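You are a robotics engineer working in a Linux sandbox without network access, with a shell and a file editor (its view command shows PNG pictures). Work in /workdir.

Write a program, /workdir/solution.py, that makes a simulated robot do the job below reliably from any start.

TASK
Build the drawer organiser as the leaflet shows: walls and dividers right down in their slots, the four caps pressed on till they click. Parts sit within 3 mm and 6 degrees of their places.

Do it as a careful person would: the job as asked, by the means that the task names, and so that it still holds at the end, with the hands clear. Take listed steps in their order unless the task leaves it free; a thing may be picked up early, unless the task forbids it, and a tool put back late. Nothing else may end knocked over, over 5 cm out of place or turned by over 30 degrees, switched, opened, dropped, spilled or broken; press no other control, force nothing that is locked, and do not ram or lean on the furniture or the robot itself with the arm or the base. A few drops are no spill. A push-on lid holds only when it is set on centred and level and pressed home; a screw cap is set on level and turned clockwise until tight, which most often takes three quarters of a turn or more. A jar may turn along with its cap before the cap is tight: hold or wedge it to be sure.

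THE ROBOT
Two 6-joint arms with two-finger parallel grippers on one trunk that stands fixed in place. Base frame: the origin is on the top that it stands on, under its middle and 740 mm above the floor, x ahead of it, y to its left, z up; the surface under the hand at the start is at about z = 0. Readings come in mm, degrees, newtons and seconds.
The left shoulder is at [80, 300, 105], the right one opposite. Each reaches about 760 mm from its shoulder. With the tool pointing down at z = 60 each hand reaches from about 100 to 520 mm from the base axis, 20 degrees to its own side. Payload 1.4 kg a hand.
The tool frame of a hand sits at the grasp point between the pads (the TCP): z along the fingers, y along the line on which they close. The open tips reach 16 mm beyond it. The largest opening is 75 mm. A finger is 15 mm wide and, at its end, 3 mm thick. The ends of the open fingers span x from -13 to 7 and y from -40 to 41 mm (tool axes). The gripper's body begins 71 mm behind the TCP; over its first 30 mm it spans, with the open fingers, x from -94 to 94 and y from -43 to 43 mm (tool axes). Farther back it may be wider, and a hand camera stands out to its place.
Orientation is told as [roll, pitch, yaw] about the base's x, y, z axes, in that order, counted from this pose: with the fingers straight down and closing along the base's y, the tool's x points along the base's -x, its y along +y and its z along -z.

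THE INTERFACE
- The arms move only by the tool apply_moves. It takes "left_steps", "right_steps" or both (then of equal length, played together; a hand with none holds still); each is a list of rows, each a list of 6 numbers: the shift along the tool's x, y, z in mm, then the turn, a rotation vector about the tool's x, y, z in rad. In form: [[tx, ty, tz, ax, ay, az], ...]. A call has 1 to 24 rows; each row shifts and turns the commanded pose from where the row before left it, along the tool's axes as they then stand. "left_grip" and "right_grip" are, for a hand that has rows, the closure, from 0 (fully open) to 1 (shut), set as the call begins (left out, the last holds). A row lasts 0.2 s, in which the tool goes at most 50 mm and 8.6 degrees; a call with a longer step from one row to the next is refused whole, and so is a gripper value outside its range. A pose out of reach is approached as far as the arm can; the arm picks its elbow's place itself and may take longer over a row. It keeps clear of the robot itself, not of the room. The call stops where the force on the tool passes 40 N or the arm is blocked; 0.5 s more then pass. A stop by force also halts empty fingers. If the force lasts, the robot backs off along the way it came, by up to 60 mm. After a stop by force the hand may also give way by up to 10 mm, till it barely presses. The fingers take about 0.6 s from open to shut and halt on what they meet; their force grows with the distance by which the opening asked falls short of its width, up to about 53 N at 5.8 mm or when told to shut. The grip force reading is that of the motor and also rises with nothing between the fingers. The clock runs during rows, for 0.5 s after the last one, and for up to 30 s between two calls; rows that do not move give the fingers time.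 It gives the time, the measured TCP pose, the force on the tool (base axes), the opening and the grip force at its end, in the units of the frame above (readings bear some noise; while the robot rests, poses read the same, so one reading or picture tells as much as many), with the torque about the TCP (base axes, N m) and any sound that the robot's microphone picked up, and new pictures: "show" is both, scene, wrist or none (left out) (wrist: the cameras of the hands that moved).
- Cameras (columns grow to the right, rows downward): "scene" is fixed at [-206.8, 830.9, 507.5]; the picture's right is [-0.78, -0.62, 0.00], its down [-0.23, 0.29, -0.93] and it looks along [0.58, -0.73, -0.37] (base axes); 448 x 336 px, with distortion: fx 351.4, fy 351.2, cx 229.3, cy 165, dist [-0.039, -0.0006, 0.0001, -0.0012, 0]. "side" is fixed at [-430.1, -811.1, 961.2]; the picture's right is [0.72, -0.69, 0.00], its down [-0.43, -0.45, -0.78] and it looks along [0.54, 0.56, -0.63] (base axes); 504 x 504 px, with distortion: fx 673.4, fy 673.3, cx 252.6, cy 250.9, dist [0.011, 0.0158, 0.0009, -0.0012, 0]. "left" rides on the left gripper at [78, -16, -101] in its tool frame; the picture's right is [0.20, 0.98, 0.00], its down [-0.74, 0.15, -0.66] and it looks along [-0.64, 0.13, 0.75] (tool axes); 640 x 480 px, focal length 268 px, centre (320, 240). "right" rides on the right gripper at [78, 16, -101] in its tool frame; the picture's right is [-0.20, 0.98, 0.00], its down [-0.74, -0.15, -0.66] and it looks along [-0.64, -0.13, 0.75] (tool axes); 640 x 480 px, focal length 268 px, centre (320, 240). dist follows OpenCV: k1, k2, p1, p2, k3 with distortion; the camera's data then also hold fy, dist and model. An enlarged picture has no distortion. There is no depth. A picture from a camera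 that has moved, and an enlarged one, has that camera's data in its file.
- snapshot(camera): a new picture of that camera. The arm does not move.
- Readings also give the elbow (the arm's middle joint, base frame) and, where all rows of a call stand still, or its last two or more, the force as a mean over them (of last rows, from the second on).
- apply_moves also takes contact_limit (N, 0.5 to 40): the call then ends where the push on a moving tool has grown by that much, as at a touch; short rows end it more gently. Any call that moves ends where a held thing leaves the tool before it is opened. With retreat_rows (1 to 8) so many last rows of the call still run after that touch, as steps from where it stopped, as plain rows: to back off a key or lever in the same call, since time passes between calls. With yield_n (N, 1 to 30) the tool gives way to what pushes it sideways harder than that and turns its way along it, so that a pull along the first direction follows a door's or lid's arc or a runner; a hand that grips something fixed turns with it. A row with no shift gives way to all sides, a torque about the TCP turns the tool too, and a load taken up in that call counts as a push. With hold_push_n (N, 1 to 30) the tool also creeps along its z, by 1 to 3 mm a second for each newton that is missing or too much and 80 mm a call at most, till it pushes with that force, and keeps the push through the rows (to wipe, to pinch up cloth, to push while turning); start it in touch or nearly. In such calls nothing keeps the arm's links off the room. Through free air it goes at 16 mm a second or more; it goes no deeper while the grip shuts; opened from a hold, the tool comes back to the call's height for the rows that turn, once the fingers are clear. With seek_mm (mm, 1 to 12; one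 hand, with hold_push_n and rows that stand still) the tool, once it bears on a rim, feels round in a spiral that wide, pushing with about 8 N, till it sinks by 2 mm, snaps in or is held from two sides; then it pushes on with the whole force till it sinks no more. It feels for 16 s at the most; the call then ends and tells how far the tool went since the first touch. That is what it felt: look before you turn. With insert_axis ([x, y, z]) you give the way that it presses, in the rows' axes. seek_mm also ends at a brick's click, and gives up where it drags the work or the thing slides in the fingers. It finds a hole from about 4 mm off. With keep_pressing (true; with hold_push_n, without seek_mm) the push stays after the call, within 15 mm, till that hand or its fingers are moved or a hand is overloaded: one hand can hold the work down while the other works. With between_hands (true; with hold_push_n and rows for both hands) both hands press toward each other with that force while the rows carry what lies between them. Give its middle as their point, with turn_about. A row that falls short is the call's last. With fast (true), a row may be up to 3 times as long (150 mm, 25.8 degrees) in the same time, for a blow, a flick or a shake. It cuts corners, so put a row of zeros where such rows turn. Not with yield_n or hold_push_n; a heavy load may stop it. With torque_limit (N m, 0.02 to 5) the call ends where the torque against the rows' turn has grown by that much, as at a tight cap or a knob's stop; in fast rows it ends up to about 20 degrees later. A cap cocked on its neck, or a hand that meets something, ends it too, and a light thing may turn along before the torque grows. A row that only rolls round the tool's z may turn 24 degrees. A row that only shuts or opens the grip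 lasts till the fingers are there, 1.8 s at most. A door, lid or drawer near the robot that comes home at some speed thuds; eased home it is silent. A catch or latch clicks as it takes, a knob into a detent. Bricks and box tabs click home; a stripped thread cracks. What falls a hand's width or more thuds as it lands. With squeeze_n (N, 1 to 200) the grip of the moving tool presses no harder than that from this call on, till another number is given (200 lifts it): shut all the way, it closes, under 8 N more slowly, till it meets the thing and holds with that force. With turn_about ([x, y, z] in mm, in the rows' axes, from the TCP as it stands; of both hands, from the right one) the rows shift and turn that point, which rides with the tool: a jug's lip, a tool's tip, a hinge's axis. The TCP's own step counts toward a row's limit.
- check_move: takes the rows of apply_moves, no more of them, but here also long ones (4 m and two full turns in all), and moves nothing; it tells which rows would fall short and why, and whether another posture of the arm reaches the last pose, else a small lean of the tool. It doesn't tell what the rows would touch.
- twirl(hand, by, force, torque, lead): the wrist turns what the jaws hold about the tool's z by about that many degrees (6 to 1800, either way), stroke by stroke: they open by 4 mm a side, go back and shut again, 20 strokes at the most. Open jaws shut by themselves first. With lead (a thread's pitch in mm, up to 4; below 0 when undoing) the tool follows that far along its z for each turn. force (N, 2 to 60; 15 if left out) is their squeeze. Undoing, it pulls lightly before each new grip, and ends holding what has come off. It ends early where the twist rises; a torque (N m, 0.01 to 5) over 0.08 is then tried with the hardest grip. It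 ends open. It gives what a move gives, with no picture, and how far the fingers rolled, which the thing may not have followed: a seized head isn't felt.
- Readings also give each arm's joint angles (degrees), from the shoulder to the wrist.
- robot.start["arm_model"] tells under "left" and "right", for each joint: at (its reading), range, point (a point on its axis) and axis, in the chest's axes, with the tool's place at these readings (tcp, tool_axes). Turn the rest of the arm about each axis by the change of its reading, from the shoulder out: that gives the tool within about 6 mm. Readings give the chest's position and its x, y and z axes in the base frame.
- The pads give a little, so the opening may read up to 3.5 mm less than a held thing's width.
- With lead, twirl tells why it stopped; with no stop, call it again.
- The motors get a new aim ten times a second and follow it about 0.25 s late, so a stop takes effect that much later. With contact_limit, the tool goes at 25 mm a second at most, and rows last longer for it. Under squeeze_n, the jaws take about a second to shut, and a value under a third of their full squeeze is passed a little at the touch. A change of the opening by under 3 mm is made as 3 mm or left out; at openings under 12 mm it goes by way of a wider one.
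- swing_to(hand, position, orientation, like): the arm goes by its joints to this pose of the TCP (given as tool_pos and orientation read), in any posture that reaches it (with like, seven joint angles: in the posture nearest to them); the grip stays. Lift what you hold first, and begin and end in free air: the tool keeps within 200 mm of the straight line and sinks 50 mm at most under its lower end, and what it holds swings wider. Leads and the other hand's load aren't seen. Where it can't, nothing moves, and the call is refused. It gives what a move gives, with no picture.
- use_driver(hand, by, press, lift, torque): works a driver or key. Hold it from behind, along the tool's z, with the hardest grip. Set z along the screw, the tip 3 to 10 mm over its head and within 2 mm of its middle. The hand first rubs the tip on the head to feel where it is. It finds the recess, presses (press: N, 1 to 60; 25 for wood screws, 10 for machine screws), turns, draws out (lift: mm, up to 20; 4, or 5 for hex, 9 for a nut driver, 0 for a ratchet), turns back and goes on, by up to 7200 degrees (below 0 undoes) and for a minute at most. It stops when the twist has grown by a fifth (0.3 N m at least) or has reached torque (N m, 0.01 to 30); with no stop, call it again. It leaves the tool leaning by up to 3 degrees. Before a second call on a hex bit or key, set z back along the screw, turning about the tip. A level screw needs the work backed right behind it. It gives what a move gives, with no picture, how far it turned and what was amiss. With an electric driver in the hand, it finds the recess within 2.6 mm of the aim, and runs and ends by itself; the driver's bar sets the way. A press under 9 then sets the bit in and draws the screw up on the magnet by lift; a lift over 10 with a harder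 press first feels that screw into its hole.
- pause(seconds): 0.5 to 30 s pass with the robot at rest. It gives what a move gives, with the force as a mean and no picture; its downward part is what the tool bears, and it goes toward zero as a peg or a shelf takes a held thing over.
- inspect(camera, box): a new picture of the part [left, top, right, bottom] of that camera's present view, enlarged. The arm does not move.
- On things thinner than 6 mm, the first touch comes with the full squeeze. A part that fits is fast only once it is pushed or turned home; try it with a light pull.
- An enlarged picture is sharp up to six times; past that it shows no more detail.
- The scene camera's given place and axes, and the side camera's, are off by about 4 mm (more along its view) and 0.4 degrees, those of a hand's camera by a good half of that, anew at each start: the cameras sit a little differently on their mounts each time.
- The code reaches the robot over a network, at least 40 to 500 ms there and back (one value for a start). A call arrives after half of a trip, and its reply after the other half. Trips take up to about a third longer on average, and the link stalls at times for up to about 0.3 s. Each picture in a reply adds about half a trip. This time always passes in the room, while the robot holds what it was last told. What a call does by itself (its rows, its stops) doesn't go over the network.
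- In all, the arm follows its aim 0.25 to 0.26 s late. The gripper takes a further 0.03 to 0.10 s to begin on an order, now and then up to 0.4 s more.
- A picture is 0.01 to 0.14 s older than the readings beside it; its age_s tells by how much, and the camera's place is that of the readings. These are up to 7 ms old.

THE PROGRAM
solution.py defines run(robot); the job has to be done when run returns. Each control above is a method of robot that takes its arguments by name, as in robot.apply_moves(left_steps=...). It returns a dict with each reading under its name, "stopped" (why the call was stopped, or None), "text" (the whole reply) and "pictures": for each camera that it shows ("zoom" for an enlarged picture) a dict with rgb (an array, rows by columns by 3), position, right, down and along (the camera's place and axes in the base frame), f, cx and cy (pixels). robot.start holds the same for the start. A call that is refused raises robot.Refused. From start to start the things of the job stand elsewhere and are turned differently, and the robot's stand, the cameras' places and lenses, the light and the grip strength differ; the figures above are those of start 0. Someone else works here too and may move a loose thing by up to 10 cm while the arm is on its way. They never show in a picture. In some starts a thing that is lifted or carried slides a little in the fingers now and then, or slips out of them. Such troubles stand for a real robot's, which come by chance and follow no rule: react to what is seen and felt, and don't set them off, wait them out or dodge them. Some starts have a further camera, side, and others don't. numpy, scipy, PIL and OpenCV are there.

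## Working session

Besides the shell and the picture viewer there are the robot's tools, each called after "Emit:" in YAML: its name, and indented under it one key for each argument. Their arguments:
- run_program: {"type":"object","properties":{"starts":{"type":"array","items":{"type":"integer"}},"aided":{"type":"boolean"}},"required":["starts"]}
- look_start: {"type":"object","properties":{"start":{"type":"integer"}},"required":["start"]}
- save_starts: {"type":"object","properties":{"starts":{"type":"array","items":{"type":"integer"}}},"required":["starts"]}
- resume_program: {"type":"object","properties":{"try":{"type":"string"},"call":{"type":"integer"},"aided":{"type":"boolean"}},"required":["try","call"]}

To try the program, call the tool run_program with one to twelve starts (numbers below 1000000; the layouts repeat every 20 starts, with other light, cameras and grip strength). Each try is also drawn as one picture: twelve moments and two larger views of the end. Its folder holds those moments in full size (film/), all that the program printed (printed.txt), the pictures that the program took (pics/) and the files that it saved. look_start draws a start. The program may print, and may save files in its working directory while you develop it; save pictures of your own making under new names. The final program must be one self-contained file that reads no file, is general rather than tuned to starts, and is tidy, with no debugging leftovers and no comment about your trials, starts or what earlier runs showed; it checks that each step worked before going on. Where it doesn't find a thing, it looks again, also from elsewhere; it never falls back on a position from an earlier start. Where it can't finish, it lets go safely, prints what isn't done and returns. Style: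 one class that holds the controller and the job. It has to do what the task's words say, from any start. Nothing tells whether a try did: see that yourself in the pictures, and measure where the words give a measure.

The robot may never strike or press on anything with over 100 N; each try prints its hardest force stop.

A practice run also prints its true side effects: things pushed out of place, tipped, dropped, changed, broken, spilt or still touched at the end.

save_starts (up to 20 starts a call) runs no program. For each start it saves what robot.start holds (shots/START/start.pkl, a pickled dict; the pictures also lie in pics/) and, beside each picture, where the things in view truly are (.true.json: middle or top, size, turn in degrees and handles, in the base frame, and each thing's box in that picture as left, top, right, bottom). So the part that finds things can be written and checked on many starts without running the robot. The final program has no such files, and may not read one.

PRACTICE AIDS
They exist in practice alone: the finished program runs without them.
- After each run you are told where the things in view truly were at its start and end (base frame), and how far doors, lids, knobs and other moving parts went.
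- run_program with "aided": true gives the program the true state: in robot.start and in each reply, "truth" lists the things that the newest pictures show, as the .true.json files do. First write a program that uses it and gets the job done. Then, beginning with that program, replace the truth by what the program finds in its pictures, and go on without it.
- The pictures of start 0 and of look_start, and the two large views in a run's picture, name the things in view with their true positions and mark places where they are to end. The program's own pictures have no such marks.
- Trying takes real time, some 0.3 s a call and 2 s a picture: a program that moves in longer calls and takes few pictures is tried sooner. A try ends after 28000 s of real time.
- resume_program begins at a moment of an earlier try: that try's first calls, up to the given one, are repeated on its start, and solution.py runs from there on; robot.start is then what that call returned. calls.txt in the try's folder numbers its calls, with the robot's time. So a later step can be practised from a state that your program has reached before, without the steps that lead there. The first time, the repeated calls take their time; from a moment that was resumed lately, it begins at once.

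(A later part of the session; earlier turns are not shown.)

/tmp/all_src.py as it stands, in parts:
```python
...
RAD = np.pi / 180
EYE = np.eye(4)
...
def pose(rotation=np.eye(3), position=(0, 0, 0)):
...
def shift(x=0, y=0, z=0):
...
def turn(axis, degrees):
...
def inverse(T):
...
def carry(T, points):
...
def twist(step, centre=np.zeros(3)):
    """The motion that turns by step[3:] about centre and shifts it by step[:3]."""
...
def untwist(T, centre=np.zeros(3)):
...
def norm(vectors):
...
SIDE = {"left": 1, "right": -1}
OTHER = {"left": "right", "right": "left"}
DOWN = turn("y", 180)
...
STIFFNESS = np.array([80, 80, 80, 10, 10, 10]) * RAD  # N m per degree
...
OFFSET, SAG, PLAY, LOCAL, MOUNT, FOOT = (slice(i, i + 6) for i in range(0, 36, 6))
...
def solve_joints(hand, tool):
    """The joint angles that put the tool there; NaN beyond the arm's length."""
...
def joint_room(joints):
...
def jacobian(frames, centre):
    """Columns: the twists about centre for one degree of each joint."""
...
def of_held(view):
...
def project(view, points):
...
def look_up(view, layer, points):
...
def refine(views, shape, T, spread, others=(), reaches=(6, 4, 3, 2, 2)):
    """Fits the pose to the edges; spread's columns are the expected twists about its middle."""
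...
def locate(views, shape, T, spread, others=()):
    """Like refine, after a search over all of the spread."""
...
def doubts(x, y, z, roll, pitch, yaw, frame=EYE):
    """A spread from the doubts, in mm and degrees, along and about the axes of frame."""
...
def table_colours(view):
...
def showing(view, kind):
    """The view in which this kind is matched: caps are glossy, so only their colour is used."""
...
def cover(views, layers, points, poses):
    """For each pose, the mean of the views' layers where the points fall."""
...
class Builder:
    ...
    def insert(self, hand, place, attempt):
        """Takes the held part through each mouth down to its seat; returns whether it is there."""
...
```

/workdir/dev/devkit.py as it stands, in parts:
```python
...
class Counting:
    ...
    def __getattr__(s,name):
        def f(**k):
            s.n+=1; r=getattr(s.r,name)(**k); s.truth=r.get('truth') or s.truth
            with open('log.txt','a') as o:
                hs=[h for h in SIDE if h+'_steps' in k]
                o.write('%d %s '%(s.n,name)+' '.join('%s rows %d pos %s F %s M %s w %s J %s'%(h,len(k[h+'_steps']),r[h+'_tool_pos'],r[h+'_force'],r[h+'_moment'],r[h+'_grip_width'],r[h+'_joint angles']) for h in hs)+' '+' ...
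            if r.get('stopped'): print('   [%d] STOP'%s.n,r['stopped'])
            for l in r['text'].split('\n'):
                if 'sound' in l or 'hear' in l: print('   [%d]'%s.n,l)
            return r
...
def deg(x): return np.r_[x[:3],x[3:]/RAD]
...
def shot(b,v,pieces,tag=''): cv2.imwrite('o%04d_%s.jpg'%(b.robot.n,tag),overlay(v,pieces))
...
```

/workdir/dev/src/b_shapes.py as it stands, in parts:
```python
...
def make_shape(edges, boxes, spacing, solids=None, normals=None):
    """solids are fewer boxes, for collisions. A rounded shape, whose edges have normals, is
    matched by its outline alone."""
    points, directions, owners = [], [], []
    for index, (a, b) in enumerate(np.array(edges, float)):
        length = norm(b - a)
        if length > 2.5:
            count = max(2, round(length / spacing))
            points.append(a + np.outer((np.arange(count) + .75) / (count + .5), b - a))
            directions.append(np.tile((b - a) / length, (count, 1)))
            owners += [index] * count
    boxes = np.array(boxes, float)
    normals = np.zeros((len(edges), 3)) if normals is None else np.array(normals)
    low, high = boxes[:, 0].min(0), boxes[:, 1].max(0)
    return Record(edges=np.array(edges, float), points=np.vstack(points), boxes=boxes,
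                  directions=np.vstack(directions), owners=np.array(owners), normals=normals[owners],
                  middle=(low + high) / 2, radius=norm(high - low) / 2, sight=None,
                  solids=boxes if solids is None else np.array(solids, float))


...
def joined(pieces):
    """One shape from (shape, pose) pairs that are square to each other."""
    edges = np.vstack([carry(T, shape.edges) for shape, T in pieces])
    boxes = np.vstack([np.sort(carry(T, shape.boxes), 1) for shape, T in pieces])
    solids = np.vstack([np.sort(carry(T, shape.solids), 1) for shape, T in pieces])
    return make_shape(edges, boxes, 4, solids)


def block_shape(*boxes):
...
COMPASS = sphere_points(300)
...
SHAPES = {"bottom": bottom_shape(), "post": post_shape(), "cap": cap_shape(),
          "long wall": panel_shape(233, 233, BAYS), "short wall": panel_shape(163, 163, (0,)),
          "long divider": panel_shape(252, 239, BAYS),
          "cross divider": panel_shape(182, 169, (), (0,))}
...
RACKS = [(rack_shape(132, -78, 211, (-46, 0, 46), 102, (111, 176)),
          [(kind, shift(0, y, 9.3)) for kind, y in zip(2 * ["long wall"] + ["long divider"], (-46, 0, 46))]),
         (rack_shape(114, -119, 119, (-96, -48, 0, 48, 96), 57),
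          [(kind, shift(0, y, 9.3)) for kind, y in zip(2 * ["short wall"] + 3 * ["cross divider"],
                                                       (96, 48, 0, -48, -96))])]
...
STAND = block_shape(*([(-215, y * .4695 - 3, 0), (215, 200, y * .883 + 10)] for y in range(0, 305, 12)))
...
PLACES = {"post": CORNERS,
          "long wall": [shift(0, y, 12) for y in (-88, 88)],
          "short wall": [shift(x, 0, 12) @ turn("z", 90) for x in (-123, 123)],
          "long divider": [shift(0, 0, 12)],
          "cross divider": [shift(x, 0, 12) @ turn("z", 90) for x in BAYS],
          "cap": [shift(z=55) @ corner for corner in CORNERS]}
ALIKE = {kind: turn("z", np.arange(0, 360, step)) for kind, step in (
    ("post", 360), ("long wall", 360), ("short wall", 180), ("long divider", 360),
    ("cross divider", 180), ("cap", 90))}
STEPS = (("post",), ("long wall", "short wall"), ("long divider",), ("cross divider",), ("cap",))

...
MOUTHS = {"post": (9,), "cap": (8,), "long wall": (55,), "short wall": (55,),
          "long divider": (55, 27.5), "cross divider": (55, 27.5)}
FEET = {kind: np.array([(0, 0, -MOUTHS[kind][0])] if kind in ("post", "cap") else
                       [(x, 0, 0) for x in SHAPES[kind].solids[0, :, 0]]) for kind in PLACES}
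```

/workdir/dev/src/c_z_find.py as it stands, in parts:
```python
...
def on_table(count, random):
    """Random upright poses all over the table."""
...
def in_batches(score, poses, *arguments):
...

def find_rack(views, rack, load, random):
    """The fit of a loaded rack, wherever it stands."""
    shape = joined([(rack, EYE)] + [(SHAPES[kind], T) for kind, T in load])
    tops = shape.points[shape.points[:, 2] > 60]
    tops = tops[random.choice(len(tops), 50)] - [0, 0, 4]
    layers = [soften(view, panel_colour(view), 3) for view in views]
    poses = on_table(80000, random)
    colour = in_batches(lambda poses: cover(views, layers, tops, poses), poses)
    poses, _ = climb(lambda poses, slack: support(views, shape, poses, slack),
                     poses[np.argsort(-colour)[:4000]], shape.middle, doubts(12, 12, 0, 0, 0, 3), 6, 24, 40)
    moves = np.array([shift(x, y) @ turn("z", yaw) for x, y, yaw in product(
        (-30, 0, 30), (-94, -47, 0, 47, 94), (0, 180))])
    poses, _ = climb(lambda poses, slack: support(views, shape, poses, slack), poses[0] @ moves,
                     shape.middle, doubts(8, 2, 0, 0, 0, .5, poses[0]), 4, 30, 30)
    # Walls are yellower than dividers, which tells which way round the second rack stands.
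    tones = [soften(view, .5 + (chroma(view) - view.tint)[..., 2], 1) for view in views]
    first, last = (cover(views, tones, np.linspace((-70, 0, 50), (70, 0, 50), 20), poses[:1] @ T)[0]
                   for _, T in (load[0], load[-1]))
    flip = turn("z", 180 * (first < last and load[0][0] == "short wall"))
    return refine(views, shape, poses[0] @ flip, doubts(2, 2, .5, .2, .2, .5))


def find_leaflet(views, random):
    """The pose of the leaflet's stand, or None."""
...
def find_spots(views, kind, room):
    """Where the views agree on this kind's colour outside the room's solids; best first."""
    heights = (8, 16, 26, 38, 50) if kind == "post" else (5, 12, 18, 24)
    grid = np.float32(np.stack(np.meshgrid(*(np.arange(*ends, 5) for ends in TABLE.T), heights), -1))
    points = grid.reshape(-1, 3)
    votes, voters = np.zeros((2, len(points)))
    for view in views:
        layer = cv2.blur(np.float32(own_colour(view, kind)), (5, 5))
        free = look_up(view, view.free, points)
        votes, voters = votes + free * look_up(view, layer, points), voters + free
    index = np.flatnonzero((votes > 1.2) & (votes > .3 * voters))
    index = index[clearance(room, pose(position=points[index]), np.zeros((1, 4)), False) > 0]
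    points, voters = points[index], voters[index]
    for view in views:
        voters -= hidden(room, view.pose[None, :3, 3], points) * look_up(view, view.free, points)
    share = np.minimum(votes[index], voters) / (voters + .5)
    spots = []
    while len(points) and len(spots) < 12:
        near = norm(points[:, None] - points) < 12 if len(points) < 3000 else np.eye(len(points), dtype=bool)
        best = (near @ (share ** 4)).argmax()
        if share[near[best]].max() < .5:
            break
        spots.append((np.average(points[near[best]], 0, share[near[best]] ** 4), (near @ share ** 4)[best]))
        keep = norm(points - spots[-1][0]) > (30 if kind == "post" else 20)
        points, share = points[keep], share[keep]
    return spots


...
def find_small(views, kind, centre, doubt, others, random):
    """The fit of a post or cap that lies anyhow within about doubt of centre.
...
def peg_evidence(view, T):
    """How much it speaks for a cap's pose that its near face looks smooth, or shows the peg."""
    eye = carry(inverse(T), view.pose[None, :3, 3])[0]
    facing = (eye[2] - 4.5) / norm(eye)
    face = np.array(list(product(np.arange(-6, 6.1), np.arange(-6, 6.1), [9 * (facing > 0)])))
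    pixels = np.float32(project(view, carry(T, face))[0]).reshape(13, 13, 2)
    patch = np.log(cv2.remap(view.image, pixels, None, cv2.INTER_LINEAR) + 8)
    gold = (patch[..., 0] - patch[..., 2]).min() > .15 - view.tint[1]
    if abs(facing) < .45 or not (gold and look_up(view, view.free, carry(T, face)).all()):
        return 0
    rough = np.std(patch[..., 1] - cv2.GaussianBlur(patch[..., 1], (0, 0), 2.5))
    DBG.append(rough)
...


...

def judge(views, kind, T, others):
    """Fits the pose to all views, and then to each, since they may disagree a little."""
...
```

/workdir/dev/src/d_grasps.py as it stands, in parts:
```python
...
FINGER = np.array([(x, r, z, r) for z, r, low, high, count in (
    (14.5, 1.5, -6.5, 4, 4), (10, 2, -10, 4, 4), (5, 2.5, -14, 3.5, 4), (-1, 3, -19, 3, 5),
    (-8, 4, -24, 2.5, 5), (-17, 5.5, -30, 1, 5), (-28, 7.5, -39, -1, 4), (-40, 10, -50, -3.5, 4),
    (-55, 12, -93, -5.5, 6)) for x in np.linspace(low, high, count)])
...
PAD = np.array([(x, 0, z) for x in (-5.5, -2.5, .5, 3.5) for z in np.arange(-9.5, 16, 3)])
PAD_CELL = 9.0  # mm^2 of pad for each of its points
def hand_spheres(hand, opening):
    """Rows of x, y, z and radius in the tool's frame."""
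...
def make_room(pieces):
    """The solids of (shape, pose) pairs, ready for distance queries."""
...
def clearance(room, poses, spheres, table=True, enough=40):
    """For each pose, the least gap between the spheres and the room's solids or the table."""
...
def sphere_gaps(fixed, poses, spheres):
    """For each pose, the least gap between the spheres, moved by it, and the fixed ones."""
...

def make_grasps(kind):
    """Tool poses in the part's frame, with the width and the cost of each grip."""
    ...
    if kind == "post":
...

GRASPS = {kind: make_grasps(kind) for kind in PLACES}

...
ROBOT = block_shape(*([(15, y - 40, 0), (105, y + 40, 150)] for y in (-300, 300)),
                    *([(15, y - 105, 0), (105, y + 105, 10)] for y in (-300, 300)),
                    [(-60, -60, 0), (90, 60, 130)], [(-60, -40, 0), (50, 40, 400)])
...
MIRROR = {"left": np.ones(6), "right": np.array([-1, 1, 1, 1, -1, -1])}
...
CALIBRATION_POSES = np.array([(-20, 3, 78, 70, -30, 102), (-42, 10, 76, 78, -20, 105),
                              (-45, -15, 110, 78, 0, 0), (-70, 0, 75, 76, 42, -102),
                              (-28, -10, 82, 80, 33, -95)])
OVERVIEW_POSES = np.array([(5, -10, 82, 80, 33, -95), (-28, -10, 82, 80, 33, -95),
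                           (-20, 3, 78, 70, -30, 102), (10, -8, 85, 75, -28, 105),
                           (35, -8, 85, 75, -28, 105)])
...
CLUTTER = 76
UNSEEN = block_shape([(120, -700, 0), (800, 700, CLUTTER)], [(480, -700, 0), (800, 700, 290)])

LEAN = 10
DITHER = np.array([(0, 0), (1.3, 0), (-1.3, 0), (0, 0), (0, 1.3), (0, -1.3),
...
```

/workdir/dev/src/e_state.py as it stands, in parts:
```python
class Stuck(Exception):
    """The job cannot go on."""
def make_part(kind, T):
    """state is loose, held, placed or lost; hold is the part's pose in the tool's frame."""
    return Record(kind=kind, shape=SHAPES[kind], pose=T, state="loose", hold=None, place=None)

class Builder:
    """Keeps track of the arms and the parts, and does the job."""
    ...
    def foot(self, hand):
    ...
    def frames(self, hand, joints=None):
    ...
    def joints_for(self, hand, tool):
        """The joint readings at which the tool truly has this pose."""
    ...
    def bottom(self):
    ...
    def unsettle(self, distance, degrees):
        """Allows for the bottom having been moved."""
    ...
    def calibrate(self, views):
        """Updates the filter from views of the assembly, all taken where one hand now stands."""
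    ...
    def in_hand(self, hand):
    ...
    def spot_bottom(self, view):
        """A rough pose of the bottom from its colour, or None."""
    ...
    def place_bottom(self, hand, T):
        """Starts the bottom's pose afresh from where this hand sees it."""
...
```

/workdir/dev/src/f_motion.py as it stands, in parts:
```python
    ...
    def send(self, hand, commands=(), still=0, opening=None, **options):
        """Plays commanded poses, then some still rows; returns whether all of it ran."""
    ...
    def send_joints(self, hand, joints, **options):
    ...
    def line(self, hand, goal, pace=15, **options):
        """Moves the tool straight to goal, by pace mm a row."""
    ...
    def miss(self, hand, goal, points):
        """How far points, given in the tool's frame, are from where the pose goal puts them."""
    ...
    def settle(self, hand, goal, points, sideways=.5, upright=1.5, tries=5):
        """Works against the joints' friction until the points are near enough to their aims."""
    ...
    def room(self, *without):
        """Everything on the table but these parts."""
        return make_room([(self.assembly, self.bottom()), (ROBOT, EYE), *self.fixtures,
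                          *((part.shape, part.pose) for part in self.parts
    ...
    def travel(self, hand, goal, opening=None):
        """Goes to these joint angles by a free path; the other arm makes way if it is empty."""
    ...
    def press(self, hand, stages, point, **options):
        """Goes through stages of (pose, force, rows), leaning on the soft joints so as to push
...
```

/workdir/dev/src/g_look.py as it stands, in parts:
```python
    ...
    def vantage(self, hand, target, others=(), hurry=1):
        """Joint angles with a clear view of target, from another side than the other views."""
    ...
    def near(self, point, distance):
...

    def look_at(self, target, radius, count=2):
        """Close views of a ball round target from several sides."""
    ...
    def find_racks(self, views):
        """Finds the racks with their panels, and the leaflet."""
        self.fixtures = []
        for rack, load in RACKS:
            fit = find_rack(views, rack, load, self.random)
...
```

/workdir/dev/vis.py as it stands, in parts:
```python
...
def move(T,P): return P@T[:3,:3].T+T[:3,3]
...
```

View /workdir/dev/m.png

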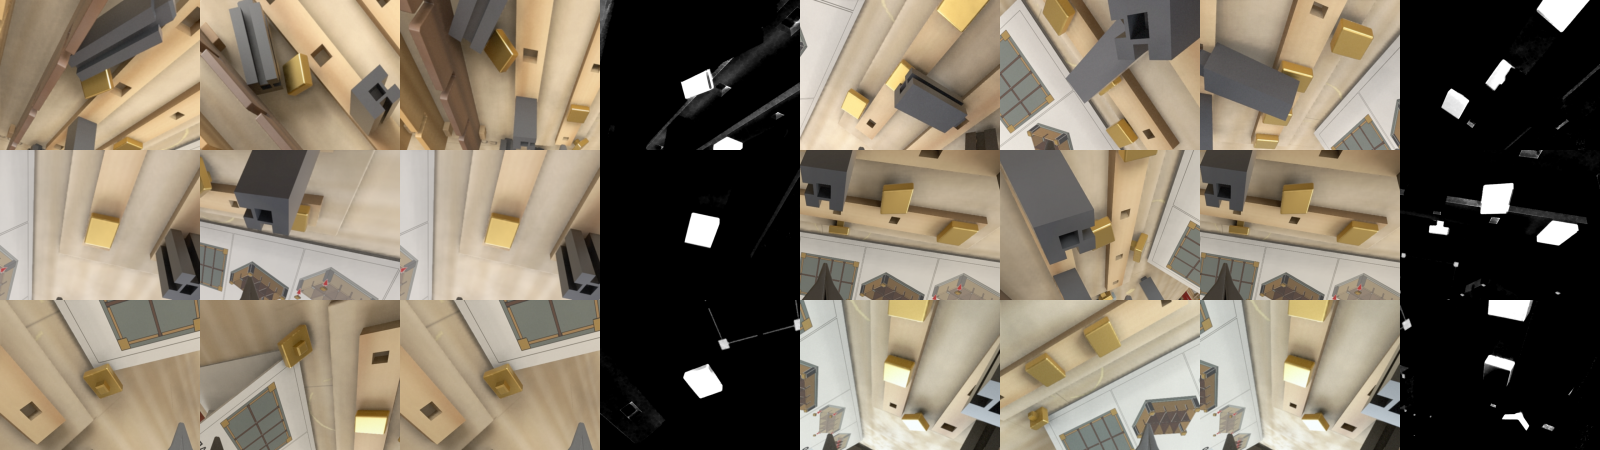

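```bash
cd /workdir/dev; python3 - <<'E'
p='src/c_z_find.py'; s=open(p).read()
a=s.index('    pixels = np.float32(project(view, carry(T, face))[0])'); b=s.index('def judge')
s=s[:a]+'''    points, shown = carry(T, face), showing(view, "cap")
    gold = look_up(view, shown.image[..., 0] * view.free, points) > 108
    if abs(facing) < .45 or gold.mean() < .97:
        return 0
    pixels = np.float32(project(view, points)[0]).reshape(13, 13, 2)
    patch = np.log(cv2.remap(view.image[..., 1], pixels, None, cv2.INTER_LINEAR) + 8)
    rough = np.std(patch - cv2.GaussianBlur(patch, (0, 0), 2.5))
    return 20 * np.clip(np.log(rough / .04 + 1e-3), -1, 1) * -np.sign(facing)


'''+s[b:]
s=s.replace('''    poses = on_table(80000, random)
    colour = in_batches(lambda poses: cover(views, layers, tops, poses), poses)
''','''    poses = on_table(120000, random)
    poses = poses[clearance(room, poses, np.array([(0, 0, 30, 50)]), False) > 0]
    colour = in_batches(lambda poses: cover(views, layers, tops, poses), poses)
''').replace('def find_rack(views, rack, load, random):\n    """The fit of a loaded rack, wherever it stands."""','def find_rack(views, rack, load, room, random):\n    """The fit of a loaded rack, wherever the room is free."""')
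s=s.replace("spots.append((np.average(points[near[best]], 0, share[near[best]] ** 4), (near @ share ** 4)[best]))","spots.append(np.average(points[near[best]], 0, share[near[best]] ** 4))").replace("norm(points - spots[-1][0])","norm(points - spots[-1])")
open(p,'w').write(s)

p='src/b_shapes.py'; s=open(p).read()
s=s.replace('''    edges = np.vstack([carry(T, shape.edges) for shape, T in pieces])''','''    edges = np.vstack([carry(T, shape.edges) for shape, T in pieces if not shape.normals.any()])''')
open(p,'w').write(s)

p='src/d_grasps.py'; s=open(p).read()
a=s.index('def make_grasps'); b=s.index('GRASPS = {')
s=s[:a]+'''def widths(kind, grasps):
    """How wide the part is between the pads."""
    low, high = SHAPES[kind].solids[0]
    return (high - low)[np.abs(grasps[..., :3, 1]).argmax(-1)]


def make_grasps(kind):
    """Tool poses in the part's frame, with the cost of each grip."""
    shape = SHAPES[kind]
    if kind == "post":
        sides, tilts, spots, wanted = 4, range(-180, 180, 10), product([0], (12, 22, 32, 42)), 230
    elif kind == "cap":
        sides, tilts, spots, wanted = 4, range(-180, 180, 10), product([0], (3, 4.5, 6, 7.5, 9)), 110
    else:
        along = np.arange(-105, 106, 15)
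        sides, tilts, wanted = 2, range(-60, 61, 10), 280
        spots = product(along[np.abs(along) < shape.radius - 15], (28, 38))
    poses = np.array([turn("z", 360 / sides * side) @ shift(x, 0, z) @ turn("y", tilt) @ DOWN @ shift(z=-11)
                      for (x, z), side, tilt in product(spots, range(sides), tilts)])
    boxes = shape.solids[:1] if kind in SMALL else shape.boxes
    pads = carry(poses, PAD)[:, :, None]
    area = PAD_CELL * ((pads > boxes[:, 0]) & (pads < boxes[:, 1])).all(-1).any(-1).sum(-1)
    palm = clearance(make_room([(shape, EYE)]), poses, hand_spheres("left", 0)[2 * len(FINGER):], False)
    lever = norm((carry(poses, np.array([[0, 0, 5]]))[:, 0] - shape.middle)[:, :2])
    keep = (area > .5 * wanted) & (palm > 6)
    cost = 3 * np.maximum(0, 1 - area / wanted) + (lever / 70) ** 2
    return Record(poses=poses[keep], cost=cost[keep])


def way_out(tools):
    """The steepest direction in which open fingers can slide off what lies between them."""
    way = [0, 0, 1] - tools[..., 2, 1, None] * tools[..., :3, 1] - .01 * tools[..., :3, 2]
    return way / norm(way)[..., None]


def squared(hold, shape):
    """The hold once the pads have turned the part flat against them and centred it."""
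    face = hold[:3, np.abs(hold[1, :3]).argmax()]
    middle = carry(hold, shape.solids[0].mean(0)[None])[0]
    return twist(np.r_[0, -middle[1], 0, np.cross(face * np.sign(face[1]), [0, 1, 0])], middle) @ hold


def apart(shape, A, B):
    """The farthest that a point of the shape lies apart in two poses."""
    return norm(carry(A, shape.points) - carry(B, shape.points)).max(-1)


'''+s[b:]
s=s.replace('LEAN = 10','''# How far a hand stands off to look at what it will grip, and what a regrip costs in a plan.
STAND_OFF = 38
SET_DOWN, HANDOVER = 4, 7

LEAN = 10''')
open(p,'w').write(s)
p='src/b_shapes.py'; s=open(p).read()
s=s.replace('''STEPS = (''','''SMALL = ("post", "cap")
STEPS = (''').replace('if kind in ("post", "cap") else','if kind in SMALL else')
open(p,'w').write(s)

p='src/e_state.py'; s=open(p).read()
s=s.replace('''    return Record(kind=kind, shape=SHAPES[kind], pose=T, state="loose", hold=None, place=None)''','''    return Record(kind=kind, shape=SHAPES[kind], pose=T, state="loose", hold=None, place=None,
                  sure=True, failures=0)''')
open(p,'w').write(s)

p='src/g_look.py'; s=open(p).read()
a=s.index('    def look_at(')
s=s[:a]+'''    def look_at(self, target, radius, earlier=(), count=3):
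        """Close views of a ball round target from several sides."""
        views = []
        for hand in sorted(SIDE, key=lambda hand: -target[1] * SIDE[hand]) * 2:
            while (len(views) < count and not self.arms[hand].part
                   and self.travel(hand, self.vantage(hand, target, [*earlier, *views]), 0)):
                views.append(self.view(hand, target + radius * COMPASS))
        return views

    def blockers(self, part=None):
        """The (shape, pose) pairs that can hide a part."""
        return [(self.assembly, self.bottom()), *self.racks,
                *((other.shape, other.pose) for other in self.parts
                  if other.state == "loose" and other is not part)]

    def follow_bottom(self, hand, view):
        """Calibrates by this view, looking wider and wider for a bottom that was moved."""
        before = self.doubt.copy()
        for distance, degrees in ((1, .4), (5, 2), (20, 6), (50, 15)):
            self.unsettle(distance, degrees)
            start = self.state[-3:].copy()
            fit, matched = self.calibrate([view])
            if matched:
                say("plate", hand, fit.quality, fit.count, distance, self.state[-3:] - start)
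                return True
            self.doubt = before.copy()
        return False

    # -----------------------------------------------------------------------------------------
    # Finding things

    def get_bearings(self):
        """Finds the bottom, and from views of it each arm's errors and each camera's tint."""
        self.fixtures, found = [(UNSEEN, EYE)], False
        for hand, arm in self.arms.items():
            tints, views = [], []
            for index in range(20):
                if len(views) == 11:
                    break
                if found and index >= len(CALIBRATION_POSES):
                    target = self.bottom()[:3, 3] + self.random.uniform(-1, 1, 3) * [60, 60, 0]
                    joints = self.vantage(hand, target, views[-1:], -2 * (index % 2))
                else:
                    joints = CALIBRATION_POSES[index % len(CALIBRATION_POSES)] * MIRROR[hand]
                if not self.travel(hand, joints, 0):
                    continue
                view = self.view(hand)
                tints.append(table_colours(view))
                rough = None if found else self.spot_bottom(view)
                if rough is not None:
                    self.place_bottom(hand, rough)
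                if (found or rough is not None) and self.calibrate([view])[1]:
                    found = True
                    views.append(view)
            if len(views) < 4:
                raise Stuck("the bottom was not found")
            arm.tint = np.median(np.vstack(tints[:len(CALIBRATION_POSES)]), 0)

    def look_round(self, jitter=0):
        return [self.view(hand) for hand, joints in product(SIDE, OVERVIEW_POSES)
                if not self.arms[hand].part
                and self.travel(hand, joints * MIRROR[hand] + self.random.uniform(-1, 1, 6) * jitter, 0)]

    def find_racks(self, views):
        """Finds the racks with their panels, and the leaflet; returns whether the racks are sure."""
        pieces, fits = [(SHAPES["bottom"], self.bottom())], {}
        for index in (1, 0, 1, 0):
            if index not in fits:
                fit = find_rack(views, *RACKS[index], make_room(pieces), self.random)
                say("rack", float(fit.quality), fit.pose[:3, 3])
                if fit.quality > .45:
                    fits[index] = fit
                    pieces.append((block_shape([(-120, -110, 0), (120, 110, 60)]), fit.pose))
        if len(fits) < 2:
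            return False
        for index, (rack, load) in enumerate(RACKS):
            self.racks.append((rack, fits[index].pose))
            self.parts += [make_part(kind, fits[index].pose @ T) for kind, T in load]
        leaflet = find_leaflet(views, self.random)
        self.fixtures = [] if leaflet is None else [(STAND, leaflet)]
        return True

    def examine(self, kind, centre, part=None):
        """The best fit of a post or cap near centre, from up to three rounds of views, or None."""
        earlier, best = [], None
        for _ in range(3):
            views = self.look_at(centre, SHAPES[kind].radius + 20, earlier)
            if not views:
                break
            fit = find_small(views, kind, centre, 10 if kind == "post" else 4, self.blockers(part), self.random)
            fit.sure = fit.quality > .68 and fit.margin > 20
            say("examine", kind, centre, "q", float(fit.quality), "mg", float(fit.margin), "col", float(fit.colour), "tilt", float(np.degrees(np.arccos(fit.pose[2, 2]))))
            if fit.colour < .5:
                break
            if best is None or (fit.sure, fit.quality) > (best.sure, best.quality):
                best, centre = fit, carry(fit.pose, SHAPES[kind].middle[None])[0]
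            if fit.sure or part is None and kind == "cap":
                break
            earlier = views
        return best if best and best.quality > (.5 if kind == "post" else .3) else None

    def find_loose(self, kind, views):
        """Finds afresh the posts or caps that are neither built in nor held."""
        self.parts = [part for part in self.parts if part.kind != kind or part.state in ("placed", "held")]
        shape, doubtful = SHAPES[kind], []

        def claimed(point, gap):
            room = make_room([(shape, self.whereabouts(part)) for part in self.all_of(kind)])
            return clearance(room, shift(*point)[None], np.zeros((1, 4)), False)[0] < gap

        def add(fit):
            if len(self.all_of(kind)) < 4 and not claimed(carry(fit.pose, shape.middle[None])[0], 2):
                self.parts.append(make_part(kind, fit.pose))
                self.parts[-1].sure = fit.sure

        for centre in find_spots(views, kind, self.room()):
            if len(self.all_of(kind)) < 4 and not claimed(centre, 9):
                fit = self.examine(kind, centre)
                if fit and (fit.sure or kind == "cap" and fit.colour > .7):
                    add(fit)
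                elif fit:
                    doubtful.append(fit)
        for fit in sorted(doubtful, key=lambda fit: -fit.quality):
            add(fit)

    def all_of(self, kind):
        return [part for part in self.parts if part.kind == kind]

    def whereabouts(self, part):
        for hand, arm in self.arms.items():
            if arm.part is part:
                return self.tool(hand) @ part.hold
        return self.bottom() @ part.place if part.state == "placed" else part.pose

    def survey(self):
        """Finds the racks, the leaflet, the posts and the caps."""
        for jitter in (0, 6, 10):
            views = self.look_round(jitter)
            if self.find_racks(views):
                break
        else:
            raise Stuck("the racks were not found")
        for kind in SMALL:
            self.find_loose(kind, views)

    def sight(self, hand, part):
        """Corrects a part's pose from the hand that is about to grip it; returns whether it shows."""
        shape, T = part.shape, self.whereabouts(part)
        view = self.view(hand, carry(T, shape.points))
        others = self.blockers(part)
        if part.state == "held":
            spread = doubts(1.2, 1.2, 1.2, .7, .7, .7)
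        elif part.kind in SMALL:
            spread = doubts(2, 2, 1, 2, 2, 3)
        else:
            spread = doubts(2, 2, .4, .7, .2, .5, T)
        fit = locate([showing(view, part.kind)], shape, T, spread, others)
        say("sight", part.kind, hand, "q", float(fit.quality), fit.count, deg(untwist(fit.pose @ inverse(T), carry(T, shape.middle[None])[0])))
        shot(self, view, [(shape, fit.pose)], "sight")
        if fit.quality < .5 or fit.count < 15:
            part.pose = T
            return False
        part.pose = fit.pose
        if part.kind == "post" or "long" in part.kind:
            fits = [judge([view], part.kind, fit.pose @ turn("z", yaw), others)
                    for yaw in range(0, 360, 90 if part.kind == "post" else 180)]
            best = max(fits, key=lambda fit: fit.evidence)
            if best.evidence > fits[0].evidence + 12 and part.state == "loose":
                say("TURNED", np.array([fit.evidence for fit in fits]))
                part.pose = best.pose
        return True

    def check_hold(self, hand, fresh=False):
        """Corrects the held part's pose in the hand, allowing for it having slid between the pads."""
        part, tool = self.arms[hand].part, self.tool(hand)
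        T = tool @ part.hold
        raw = of_held(self.view(hand, carry(T, part.shape.points)))
        view = showing(raw, part.kind)
        if not fresh:
            spread = doubts(.2, .3, .2, .3, .15, .3, tool)
        else:
            spread = doubts(.6, .6, .5, .6, 2 if part.kind in SMALL else .4, .6, tool)
        firm = refine([view], part.shape, T, spread, reaches=(10, 8, 6, 4, 3, 2, 2) if fresh else (5, 3, 2))
        slid = locate([view], part.shape, firm.pose, doubts(4, .3, 4, .3, 6, .3, tool))
        moved = apart(part.shape, slid.pose, firm.pose)
        fit = slid if slid.quality > firm.quality + .08 and moved > 1.2 else firm
        say("hold", float(firm.quality), float(slid.quality), "mv", float(moved), "SLID" * int(fit is slid), deg(untwist(inverse(tool) @ fit.pose @ inverse(part.hold), part.hold[:3, 3])))
        shot(self, raw, [(part.shape, fit.pose)], "hold")
        if fit.quality > .45:
            part.hold = inverse(tool) @ fit.pose
        return fit.quality > .45
'''
open(p,'w').write(s)
p='src/e_state.py'; s=open(p).read()
s=s.replace('''        self.fixtures = []
''','''        self.racks = []
        self.fixtures = []
''')
open(p,'w').write(s)
p='src/f_motion.py'; s=open(p).read()
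s=s.replace("(ROBOT, EYE), *self.fixtures,","(ROBOT, EYE), *self.racks, *self.fixtures,")
open(p,'w').write(s)
E
cat > src/h_plan.py <<'E'

    # -----------------------------------------------------------------------------------------
    # Planning the grips

    def leeway(self, hand, tools):
        """By how many degrees the joints keep within their ranges at these tool poses."""
        offsets = self.state[self.arms[hand].slots][OFFSET]
        return joint_room(solve_joints(hand, inverse(self.foot(hand)) @ tools) - offsets)

    def effort(self, hand, kind, poses, grasps, room, rise, care=1.0):
        """What each grasp costs with the part in each pose, from which it is to rise that far.
        Grasps without room to come, grip and go cost infinitely much."""
        tools = (poses[:, None] @ grasps).reshape(-1, 4, 4)
        width = np.tile(widths(kind, grasps), len(poses))
        index = np.flatnonzero(tools[:, 2, 2] < .1)
        tools, width = tools[index], width[index]
        leeway, gap = np.full((2, len(index)), 40.0)
        for step in (EYE, shift(z=rise), pose(position=STAND_OFF * way_out(tools))):
            keep = leeway > 6 * care
            leeway[keep] = np.minimum(leeway[keep], self.leeway(hand, (step @ tools)[keep]))
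        for size, (back, spare) in product(np.unique(width), ((0, 0), (0, 10), (10, 10), (22, 10), (38, 10))):
            keep = (leeway > 6 * care) & (gap > 1.8 * care) & (width == size)
            away = pose(position=back * way_out(tools[keep])) @ tools[keep]
            gap[keep] = np.minimum(gap[keep], clearance(room, away, hand_spheres(hand, size + spare), enough=12))
        tilt = np.degrees(np.arccos(np.clip(-tools[:, 2, 2], -1, 1)))
        cost = np.full(len(poses) * len(grasps), np.inf)
        cost[index] = np.where((leeway > 6 * care) & (gap > 1.8 * care),
                               (tilt / 45) ** 2 + 6 / np.maximum(leeway, 1) + 3 / np.maximum(gap, .5), np.inf)
        return cost.reshape(len(poses), len(grasps))

    def seat_effort(self, hand, kind, place, grasps, room, care=1.0):
        """The same for putting the part in, each way round that it fits."""
        seats = self.bottom() @ place @ ALIKE[kind] @ shift(z=4 * (kind == "cap"))
        return 1.5 * self.effort(hand, kind, seats, grasps, room, MOUTHS[kind][0] + 14, care)

    def resting_poses(self, kind, room, count=70):
        """Poses in which the part can stand free on the table or on the bare bottom."""
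        draw = self.random.uniform
        poses = np.vstack([shift(draw(170, 560, 600), draw(-330, 330, 600)),
                           self.bottom() @ shift(draw(-95, 95, 60), draw(-60, 60, 60), 12)])
        poses = self.random.permutation(poses @ turn("z", draw(-180, 180, len(poses))))
        ends = FEET[kind][:, 0]
        space = np.array([(x, 0, 28, 25) for x in np.linspace(ends[0], ends[-1], 7)])
        return poses[clearance(room, poses, space, False) > 2][:count] @ shift(z=-FEET[kind][0, 2])

    def plan(self, part, place):
        """The cheapest way to get a part to its place: a hand, its grasp, and that hand's next move."""
        kind, room, grasps = part.kind, self.room(part), GRASPS[part.kind]
        holder = [hand for hand, arm in self.arms.items() if arm.part is part]
        if holder:
            starts, care = [(holder[0], inverse(part.hold)[None], np.zeros(1))], .3
        else:
            starts, care = [], 1.0
            for hand in SIDE:
                cost = (grasps.cost + self.effort(hand, kind, part.pose[None], grasps.poses, room, STAND_OFF)[0]
                        + self.random.uniform(0, 2, len(grasps.cost)) * part.failures)
                if np.isfinite(cost).any():
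                    starts.append((hand, grasps.poses[np.isfinite(cost)], cost[np.isfinite(cost)]))
        plans = [Record(cost=np.inf, move=None)]

        def offer(move, hand, holds, costs, goals):
            goal, hold = np.unravel_index(costs.argmin(), costs.shape)
            plans.append(Record(cost=costs[goal, hold], move=move, hand=hand, grasp=holds[hold], goal=goals[goal]))

        def cheapest():
            return min(plans, key=lambda plan: plan.cost)

        for hand, holds, costs in starts:
            offer("put", hand, holds, costs + self.seat_effort(hand, kind, place, holds, room, care)
                  + 3 * part.failures * bool(holder), place @ ALIKE[kind])
        if not starts or cheapest().cost < SET_DOWN + (2 if holder else 5):
            return cheapest()
        remain = {hand: grasps.cost + self.seat_effort(hand, kind, place, grasps.poses, room).min(0)
                  for hand in SIDE}
        rests = self.resting_poses(kind, room)
        if kind in SMALL and len(rests):
            at_rest = {hand: self.effort(hand, kind, rests, grasps.poses, room, STAND_OFF) for hand in SIDE}
            onward = SET_DOWN + np.min([(at_rest[hand] + remain[hand]).min(1) for hand in SIDE], 0)[:, None]
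            for hand, holds, costs in starts:
                offer("set down", hand, holds,
                      costs + self.effort(hand, kind, rests, holds, room, 25, care) + onward, rests)
            remain = {hand: np.minimum(remain[hand], grasps.cost + (at_rest[hand] + onward).min(0))
                      for hand in SIDE}
        if cheapest().cost > HANDOVER + (3 if holder else 6):
            plans += [self.plan_handover(kind, *start, remain[OTHER[start[0]]], room) for start in starts]
        return cheapest()

    def plan_handover(self, kind, giver, holds, costs, remain, room):
        """The cheapest way to pass the part to the other hand, for each grasp of which remain is left."""
        taker, grasps, best = OTHER[giver], GRASPS[kind].poses, Record(cost=np.inf, move=None)
        first, second = (index.ravel() for index in np.meshgrid(
            np.argsort(costs)[:24], np.flatnonzero(np.isfinite(remain))))
        across = inverse(holds[first]) @ grasps[second]
        gap = np.where(across[:, 2, 2] < .75, 15.0, 0)
        for size, other in set(zip(widths(kind, holds[first]), widths(kind, grasps[second]))):
            pairs = (widths(kind, holds[first]) == size) & (widths(kind, grasps[second]) == other)
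            for back, (gives, takes) in [(0, (0, 0)), *product((0, 8, 20), ((0, 1), (1, 0)))]:
                keep = pairs & (gap > 2.5)
                moved = shift(z=back * gives) @ across[keep] @ shift(z=-back * takes)
                gap[keep] = np.minimum(gap[keep], sphere_gaps(hand_spheres(giver, size + 12 * gives), moved,
                                                              hand_spheres(taker, other + 12 * takes)))
        pair_cost = np.where(gap > 2.5, HANDOVER + costs[first] + remain[second] + 10 / np.maximum(gap, 1), np.inf)
        pairs = np.flatnonzero(np.isfinite(pair_cost))
        if not len(pairs):
            return best
        tools = pose(Rotation.random(9000, random_state=self.random).as_matrix(),
                     self.random.uniform((240, -130, 120), (470, 130, 260), (9000, 3)))
        tools, ease = self.in_the_air(giver, tools, room)
        for pair in pairs[np.argsort(pair_cost[pairs] + self.random.uniform(0, 1, len(pairs)))[:60]]:
            if pair_cost[pair] < best.cost:
                takers, cost = self.in_the_air(taker, tools @ across[pair], room, ease)
                part = carry(takers @ inverse(grasps[second[pair]]), SHAPES[kind].points[::4])
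                cost = np.where(part[..., 2].min(1) > CLUTTER + 20, cost + pair_cost[pair], np.inf)
                if len(cost) and cost.min() < best.cost:
                    best = Record(cost=cost.min(), move="hand over", hand=giver, grasp=holds[first[pair]],
                                  goal=takers[cost.argmin()] @ inverse(grasps[second[pair]]),
                                  next_grasp=grasps[second[pair]], gap=gap[pair])
        return best

    def in_the_air(self, hand, tools, room, cost=0):
        """Those tool poses that suit a handover, and cost with theirs added."""
        back = tools @ shift(z=-STAND_OFF)
        leeway = np.minimum(self.leeway(hand, tools), self.leeway(hand, back))
        keep, spheres = leeway > 8, hand_spheres(hand, 40)
        keep[keep] = clearance(make_room([]), tools[keep], spheres, enough=200) > CLUTTER + 15
        keep[keep] = clearance(room, back[keep], spheres) > 20
        return tools[keep], (cost + 12 / np.maximum(leeway, 1) + tools[:, 2, 3] / 500)[keep]
E
cat > src/j_job.py <<'E'

    # -----------------------------------------------------------------------------------------
    # Gripping and letting go

    def holding(self, hand):
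        """Whether the hand still has its part; one that it has lost is marked so."""
        arm = self.arms[hand]
        if arm.part and abs(arm.opening + .9 - widths(arm.part.kind, inverse(arm.part.hold))) > 2.5:
            say("LOST", arm.part.kind, float(arm.opening))
            arm.part.pose, arm.part.state, arm.part = self.whereabouts(arm.part), "lost", None
        return arm.part is not None

    def grip(self, hand, part, grasp):
        """Closes the hand on a loose part, or on one in the other hand; returns whether it has it."""
        arm, width, loose = self.arms[hand], widths(part.kind, grasp), part.state == "loose"
        expected = self.whereabouts(part)
        goal = expected @ grasp
        way = way_out(goal) if loose else -goal[:3, 2]
        back = pose(position=np.outer((0, 10, 22, STAND_OFF), way)) @ goal
        opening = next((width + spare for spare in (22, 16) if loose and clearance(
            self.room(part), back, hand_spheres(hand, width + spare), False).min() > 4), width + 12)
        if not self.travel(hand, self.joints_for(hand, back[-1]), opening):
            return False
        if not self.sight(hand, part) and loose and not part.failures:
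            part.sure = False
            return False
        if apart(part.shape, part.pose, expected) > 7:
            return False
        goal = part.pose @ grasp
        tip = np.array([[0, 0, 12]])
        if self.line(hand, shift(*way * 16) @ goal, pace=10):
            self.settle(hand, shift(*way * 16) @ goal, tip, 2, 3)
            if self.line(hand, goal, pace=6):
                self.settle(hand, goal, tip, 1, .8)
                say("grip miss", self.miss(hand, goal, tip))
                self.send(hand, still=6, opening=0)
        say("width", float(arm.opening))
        if abs(arm.opening + .9 - width) > 1:
            self.send(hand, still=3, opening=opening)
            self.line(hand, shift(*way * STAND_OFF) @ self.tool(hand), pace=8)
            part.sure = False
            return False
        part.hold, part.state = squared(inverse(self.tool(hand)) @ part.pose, part.shape), "held"
        arm.part = part
        return True

    def let_go(self, hand, width, way=(0, 0, 1)):
        """Takes the strain off the joints, opens a little and draws back."""
        arm = self.arms[hand]
        self.send_joints(hand, [arm.joints])
        self.send(hand, still=3, opening=width + 12)
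        arm.part = None
        self.line(hand, shift(*STAND_OFF * np.array(way)) @ self.tool(hand), pace=7, still=1)

    def pick_up(self, hand, part, grasp):
        if not self.grip(hand, part, grasp):
            return False
        self.line(hand, shift(z=STAND_OFF) @ self.tool(hand), pace=7, still=1)
        if self.holding(hand):
            self.check_hold(hand, True)
        return True

    def bring(self, hand, T):
        """Carries the held part to this pose and sees how it lies in the hand."""
        goal = self.joints_for(hand, T @ inverse(self.arms[hand].part.hold))
        arrived = self.travel(hand, goal)
        if not (self.holding(hand) and arrived):
            return False
        self.check_hold(hand)
        return True

    def set_down(self, hand, T):
        part = self.arms[hand].part
        if not self.bring(hand, shift(z=20) @ T):
            return False
        goal, feet = T @ inverse(part.hold), carry(part.hold, FEET[part.kind])
        if not self.line(hand, shift(z=4) @ goal, pace=6):
            return False
        self.settle(hand, shift(z=3) @ goal, np.vstack([feet, feet + 60 * part.hold[:3, 2]]), 1.5, 1.5)
        self.press(hand, [(shift(z=-3) @ goal, 0, 5)], feet.mean(0))
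        if not self.holding(hand):
            return False
        rest = self.whereabouts(part)
        say("set down", deg(untwist(inverse(T) @ rest)))
        part.pose, part.state = shift(*(carry(rest, FEET[part.kind]) - carry(T, FEET[part.kind])).mean(0) * [1, 1, 0]) @ T, "loose"
        self.let_go(hand, widths(part.kind, inverse(part.hold)))
        return True

    def hand_over(self, giver, T, grasp):
        part, taker = self.arms[giver].part, OTHER[giver]
        before = part.hold
        if not self.bring(giver, T) or apart(part.shape, part.hold, before) > 3:
            return False
        width = widths(part.kind, inverse(part.hold))
        if not self.grip(taker, part, grasp):
            return False
        self.let_go(giver, width, -self.tool(giver)[:3, 2])
        self.rest(giver)
        if self.holding(taker):
            self.check_hold(taker, True)
        return True

    def put(self, hand, place):
        """Puts the held part into its place and lets go; returns whether it went in."""
        part = self.arms[hand].part
        above = place @ shift(z=MOUTHS[part.kind][0] + 12)
        for attempt in range(3):
            expected = self.bottom() @ above @ inverse(part.hold)
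            if not self.bring(hand, self.bottom() @ above):
                return False
            view = self.view(hand)
            found = self.follow_bottom(hand, view)
            shot(self, view, [(self.assembly, self.bottom())] + self.in_hand(hand), "hover")
            if not found:
                return False
            if apart(part.shape, self.bottom() @ above, expected @ part.hold) > 12:
                return False
            if self.insert(hand, place, attempt + 3 * part.failures) and self.holding(hand):
                part.state, part.place = "placed", place
                self.let_go(hand, widths(part.kind, inverse(part.hold)))
                self.note_assembly()
                return True
            if not self.holding(hand):
                return False
            rise = above[2, 3] - place[2, 3] - self.feet(hand, place)[:, 2].min()
            self.send_joints(hand, [self.arms[hand].joints])
            self.line(hand, shift(z=rise) @ self.tool(hand), pace=4)
        return False

    def note_assembly(self):
        self.assembly = joined([(SHAPES["bottom"], EYE)] + [(part.shape, part.place) for part in self.parts
                                                            if part.state == "placed"])
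        self.unsettle(.5, .2)

    def push_home(self, part, force):
        """Presses on the top of a placed part with shut fingers; returns whether it clicked."""
        top = carry(self.bottom() @ part.place, np.array([[0, 0, part.shape.solids[0, 1, 2] + 1]]))[0]
        draw, room = self.random.uniform, self.room()
        turns = turn("z", draw(-180, 180, 3000)) @ turn("y", draw(-60, 35, 3000)) @ turn("x", draw(-20, 20, 3000)) @ DOWN
        tips = np.array([(x, y, 16) for x in (-6, 4.5) for y in (-2.5, 2.5)])
        points = tips[carry(turns, tips)[..., 2].argmin(1)]
        tools = shift(*top) @ turns @ pose(position=-points)
        choices = []
        for hand in SIDE:
            keep = np.minimum(self.leeway(hand, tools), self.leeway(hand, shift(z=15) @ tools)) > 8
            keep[keep] = clearance(room, shift(z=4) @ tools[keep], hand_spheres(hand, 0)[8:]) > 2
            for index in np.flatnonzero(keep)[:250]:
                levers = jacobian(self.frames(hand, self.joints_for(hand, tools[index])), top)[2] / RAD / 1000
                choices.append((norm(levers / STIFFNESS), hand, index))
        if not choices:
            return False
        give, hand, index = min(choices)
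        goal, point = tools[index], points[index]
        if not self.travel(hand, self.joints_for(hand, shift(z=14) @ goal), 0):
            return False
        before = self.bottom()
        self.follow_bottom(hand, self.view(hand))
        goal = self.bottom() @ inverse(before) @ goal
        self.line(hand, shift(z=4) @ goal, pace=5)
        self.settle(hand, shift(z=4) @ goal, point[None], 1.5, 2)
        clicked = False
        for push in np.arange(5, force + 1, 5):
            ran = self.press(hand, [(goal, push, 3)], point)
            clicked = "snap" in self.reply["text"] or "click" in self.reply["text"]
            if clicked or not ran:
                break
        say("push", hand, float(give * 30), int(push), clicked, self.miss(hand, goal, point[None]), np.array(self.reply[hand + "_force"]))
        self.press(hand, [(goal, 0, 3)], point)
        self.line(hand, shift(z=25) @ goal, pace=6)
        return clicked

    # -----------------------------------------------------------------------------------------
    # The job

    def open_places(self, kinds):
        """The places still to fill, the hardest to reach first."""
        room = self.room(*self.parts)
        places = [(kind, place) for kind in kinds for place in PLACES[kind] if not any(
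            part.state == "placed" and norm(part.place[:3, 3] - place[:3, 3]) < 1 for part in self.all_of(kind))]
        return sorted(places, key=lambda item: -min(
            (GRASPS[item[0]].cost + self.seat_effort(hand, *item, GRASPS[item[0]].poses, room)).min() for hand in SIDE))

    def choose_direction(self):
        """Turns the bottom's frame half round if the notched panels are easier to bring that way."""
        costs = []
        for _ in range(2):
            self.state[-1] += 180
            costs.append(sum(min(self.plan(self.all_of(kind)[0], place).cost, 50)
                             for kind in ("long wall", "long divider") for place in PLACES[kind]))
        say("direction", np.array(costs))
        self.state[-1] += 180 * (costs[0] < costs[1])

    def look_again(self, kind):
        """Brings what is known of the loose parts of this kind up to date."""
        if kind not in SMALL:
            return
        for part in self.all_of(kind):
            if part.state == "loose" and not part.sure:
                fit = self.examine(kind, carry(part.pose, part.shape.middle[None])[0], part)
                part.state, part.pose, part.sure = ("loose", fit.pose, True) if fit else ("lost", part.pose, False)
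        if sum(part.state != "lost" for part in self.all_of(kind)) < 4:
            self.find_loose(kind, self.look_round(5))

    def advance(self, kinds):
        """Makes one move towards filling a place of these kinds."""
        held = [arm.part for hand, arm in self.arms.items() if self.holding(hand)]
        for kind in () if held else kinds:
            self.look_again(kind)
        plan = Record(cost=np.inf)
        for kind, place in [self.aim] * bool(held) + self.open_places(kinds):
            for part in held or self.all_of(kind):
                if part.kind == kind and part.state in ("loose", "held") and plan.cost > 4.5:
                    other = self.plan(part, place)
                    if other.cost < plan.cost:
                        plan, plan.part, self.aim = other, part, (kind, place)
            if np.isfinite(plan.cost):
                break
        else:
            raise Stuck("no way was found to bring a " + " or ".join(kinds) + " to its place")
        part = plan.part
        say("PLAN", self.robot.n, part.kind, part.state, part.pose[:3, 3].round(), "->", self.aim[1][:2, 3], plan.hand, plan.move, float(plan.cost))
        if not held:
            done = self.pick_up(plan.hand, part, plan.grasp)
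        elif plan.move == "put":
            done = self.put(plan.hand, plan.goal)
        elif plan.move == "set down":
            done = self.set_down(plan.hand, plan.goal)
        else:
            done = self.hand_over(plan.hand, plan.goal, plan.next_grasp)
        part.failures = 0 if done else part.failures + 1
        if not done:
            say("FAILED", self.robot.n)
        if part.state == "placed" and part.kind == "cap":
            part.clicked = self.push_home(part, 40)

    def build(self):
        self.get_bearings()
        self.survey()
        self.choose_direction()
        for kinds in STEPS:
            checkpoint(self, kinds[0][:4] + kinds[0][-4:])
            if "cap" in kinds:
                for part in self.all_of("cap"):
                    part.sure = False
            for _ in range(10 + 8 * len(self.open_places(kinds))):
                if not self.open_places(kinds):
                    break
                self.advance(kinds)
            else:
                raise Stuck("a " + " or ".join(kinds) + " would not go in")
        for hand in SIDE:
            self.rest(hand)
E
cat > main.py <<'E'
def run(robot):
    b=Builder(Counting(robot))
    try: b.build()
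    except Stuck as e: print('STUCK',e)
    finally: verdict(b)
E
cat >> devkit.py <<'E'
import sys
def say(*a):
    with open('say.txt','a') as o: print(*[np.round(x,1).ravel() if isinstance(x,np.ndarray) else '%.2f'%x if isinstance(x,float) else x for x in a],file=o)
def checkpoint(b,name):
    pickle.dump(({k:v for k,v in b.__dict__.items() if k not in('robot','reply')},b.robot.n),open(f'ck_{name}.pkl','wb')); say('checkpoint',name,b.robot.n,'cpu',time.process_time())
def verdict(b):
    checkpoint(b,'end'); print('placed',sum(p.state=='placed' for p in b.parts),'clicked',sum(bool(getattr(p,'clicked',0)) for p in b.parts),'failed',open('say.txt').read().count('FAILED'))
E
sed -i "s/if r.get('stopped'): print('   \[%d\] STOP'%s.n,r\['stopped'\])/if r.get('stopped'): say('[%d] STOP'%s.n,r['stopped'])/; s/in l: print('   \[%d\]'%s.n,l)/in l: say('[%d]'%s.n,l)/" devkit.py; ./build.sh main.py
```

```text
1953 ../solution.py
```

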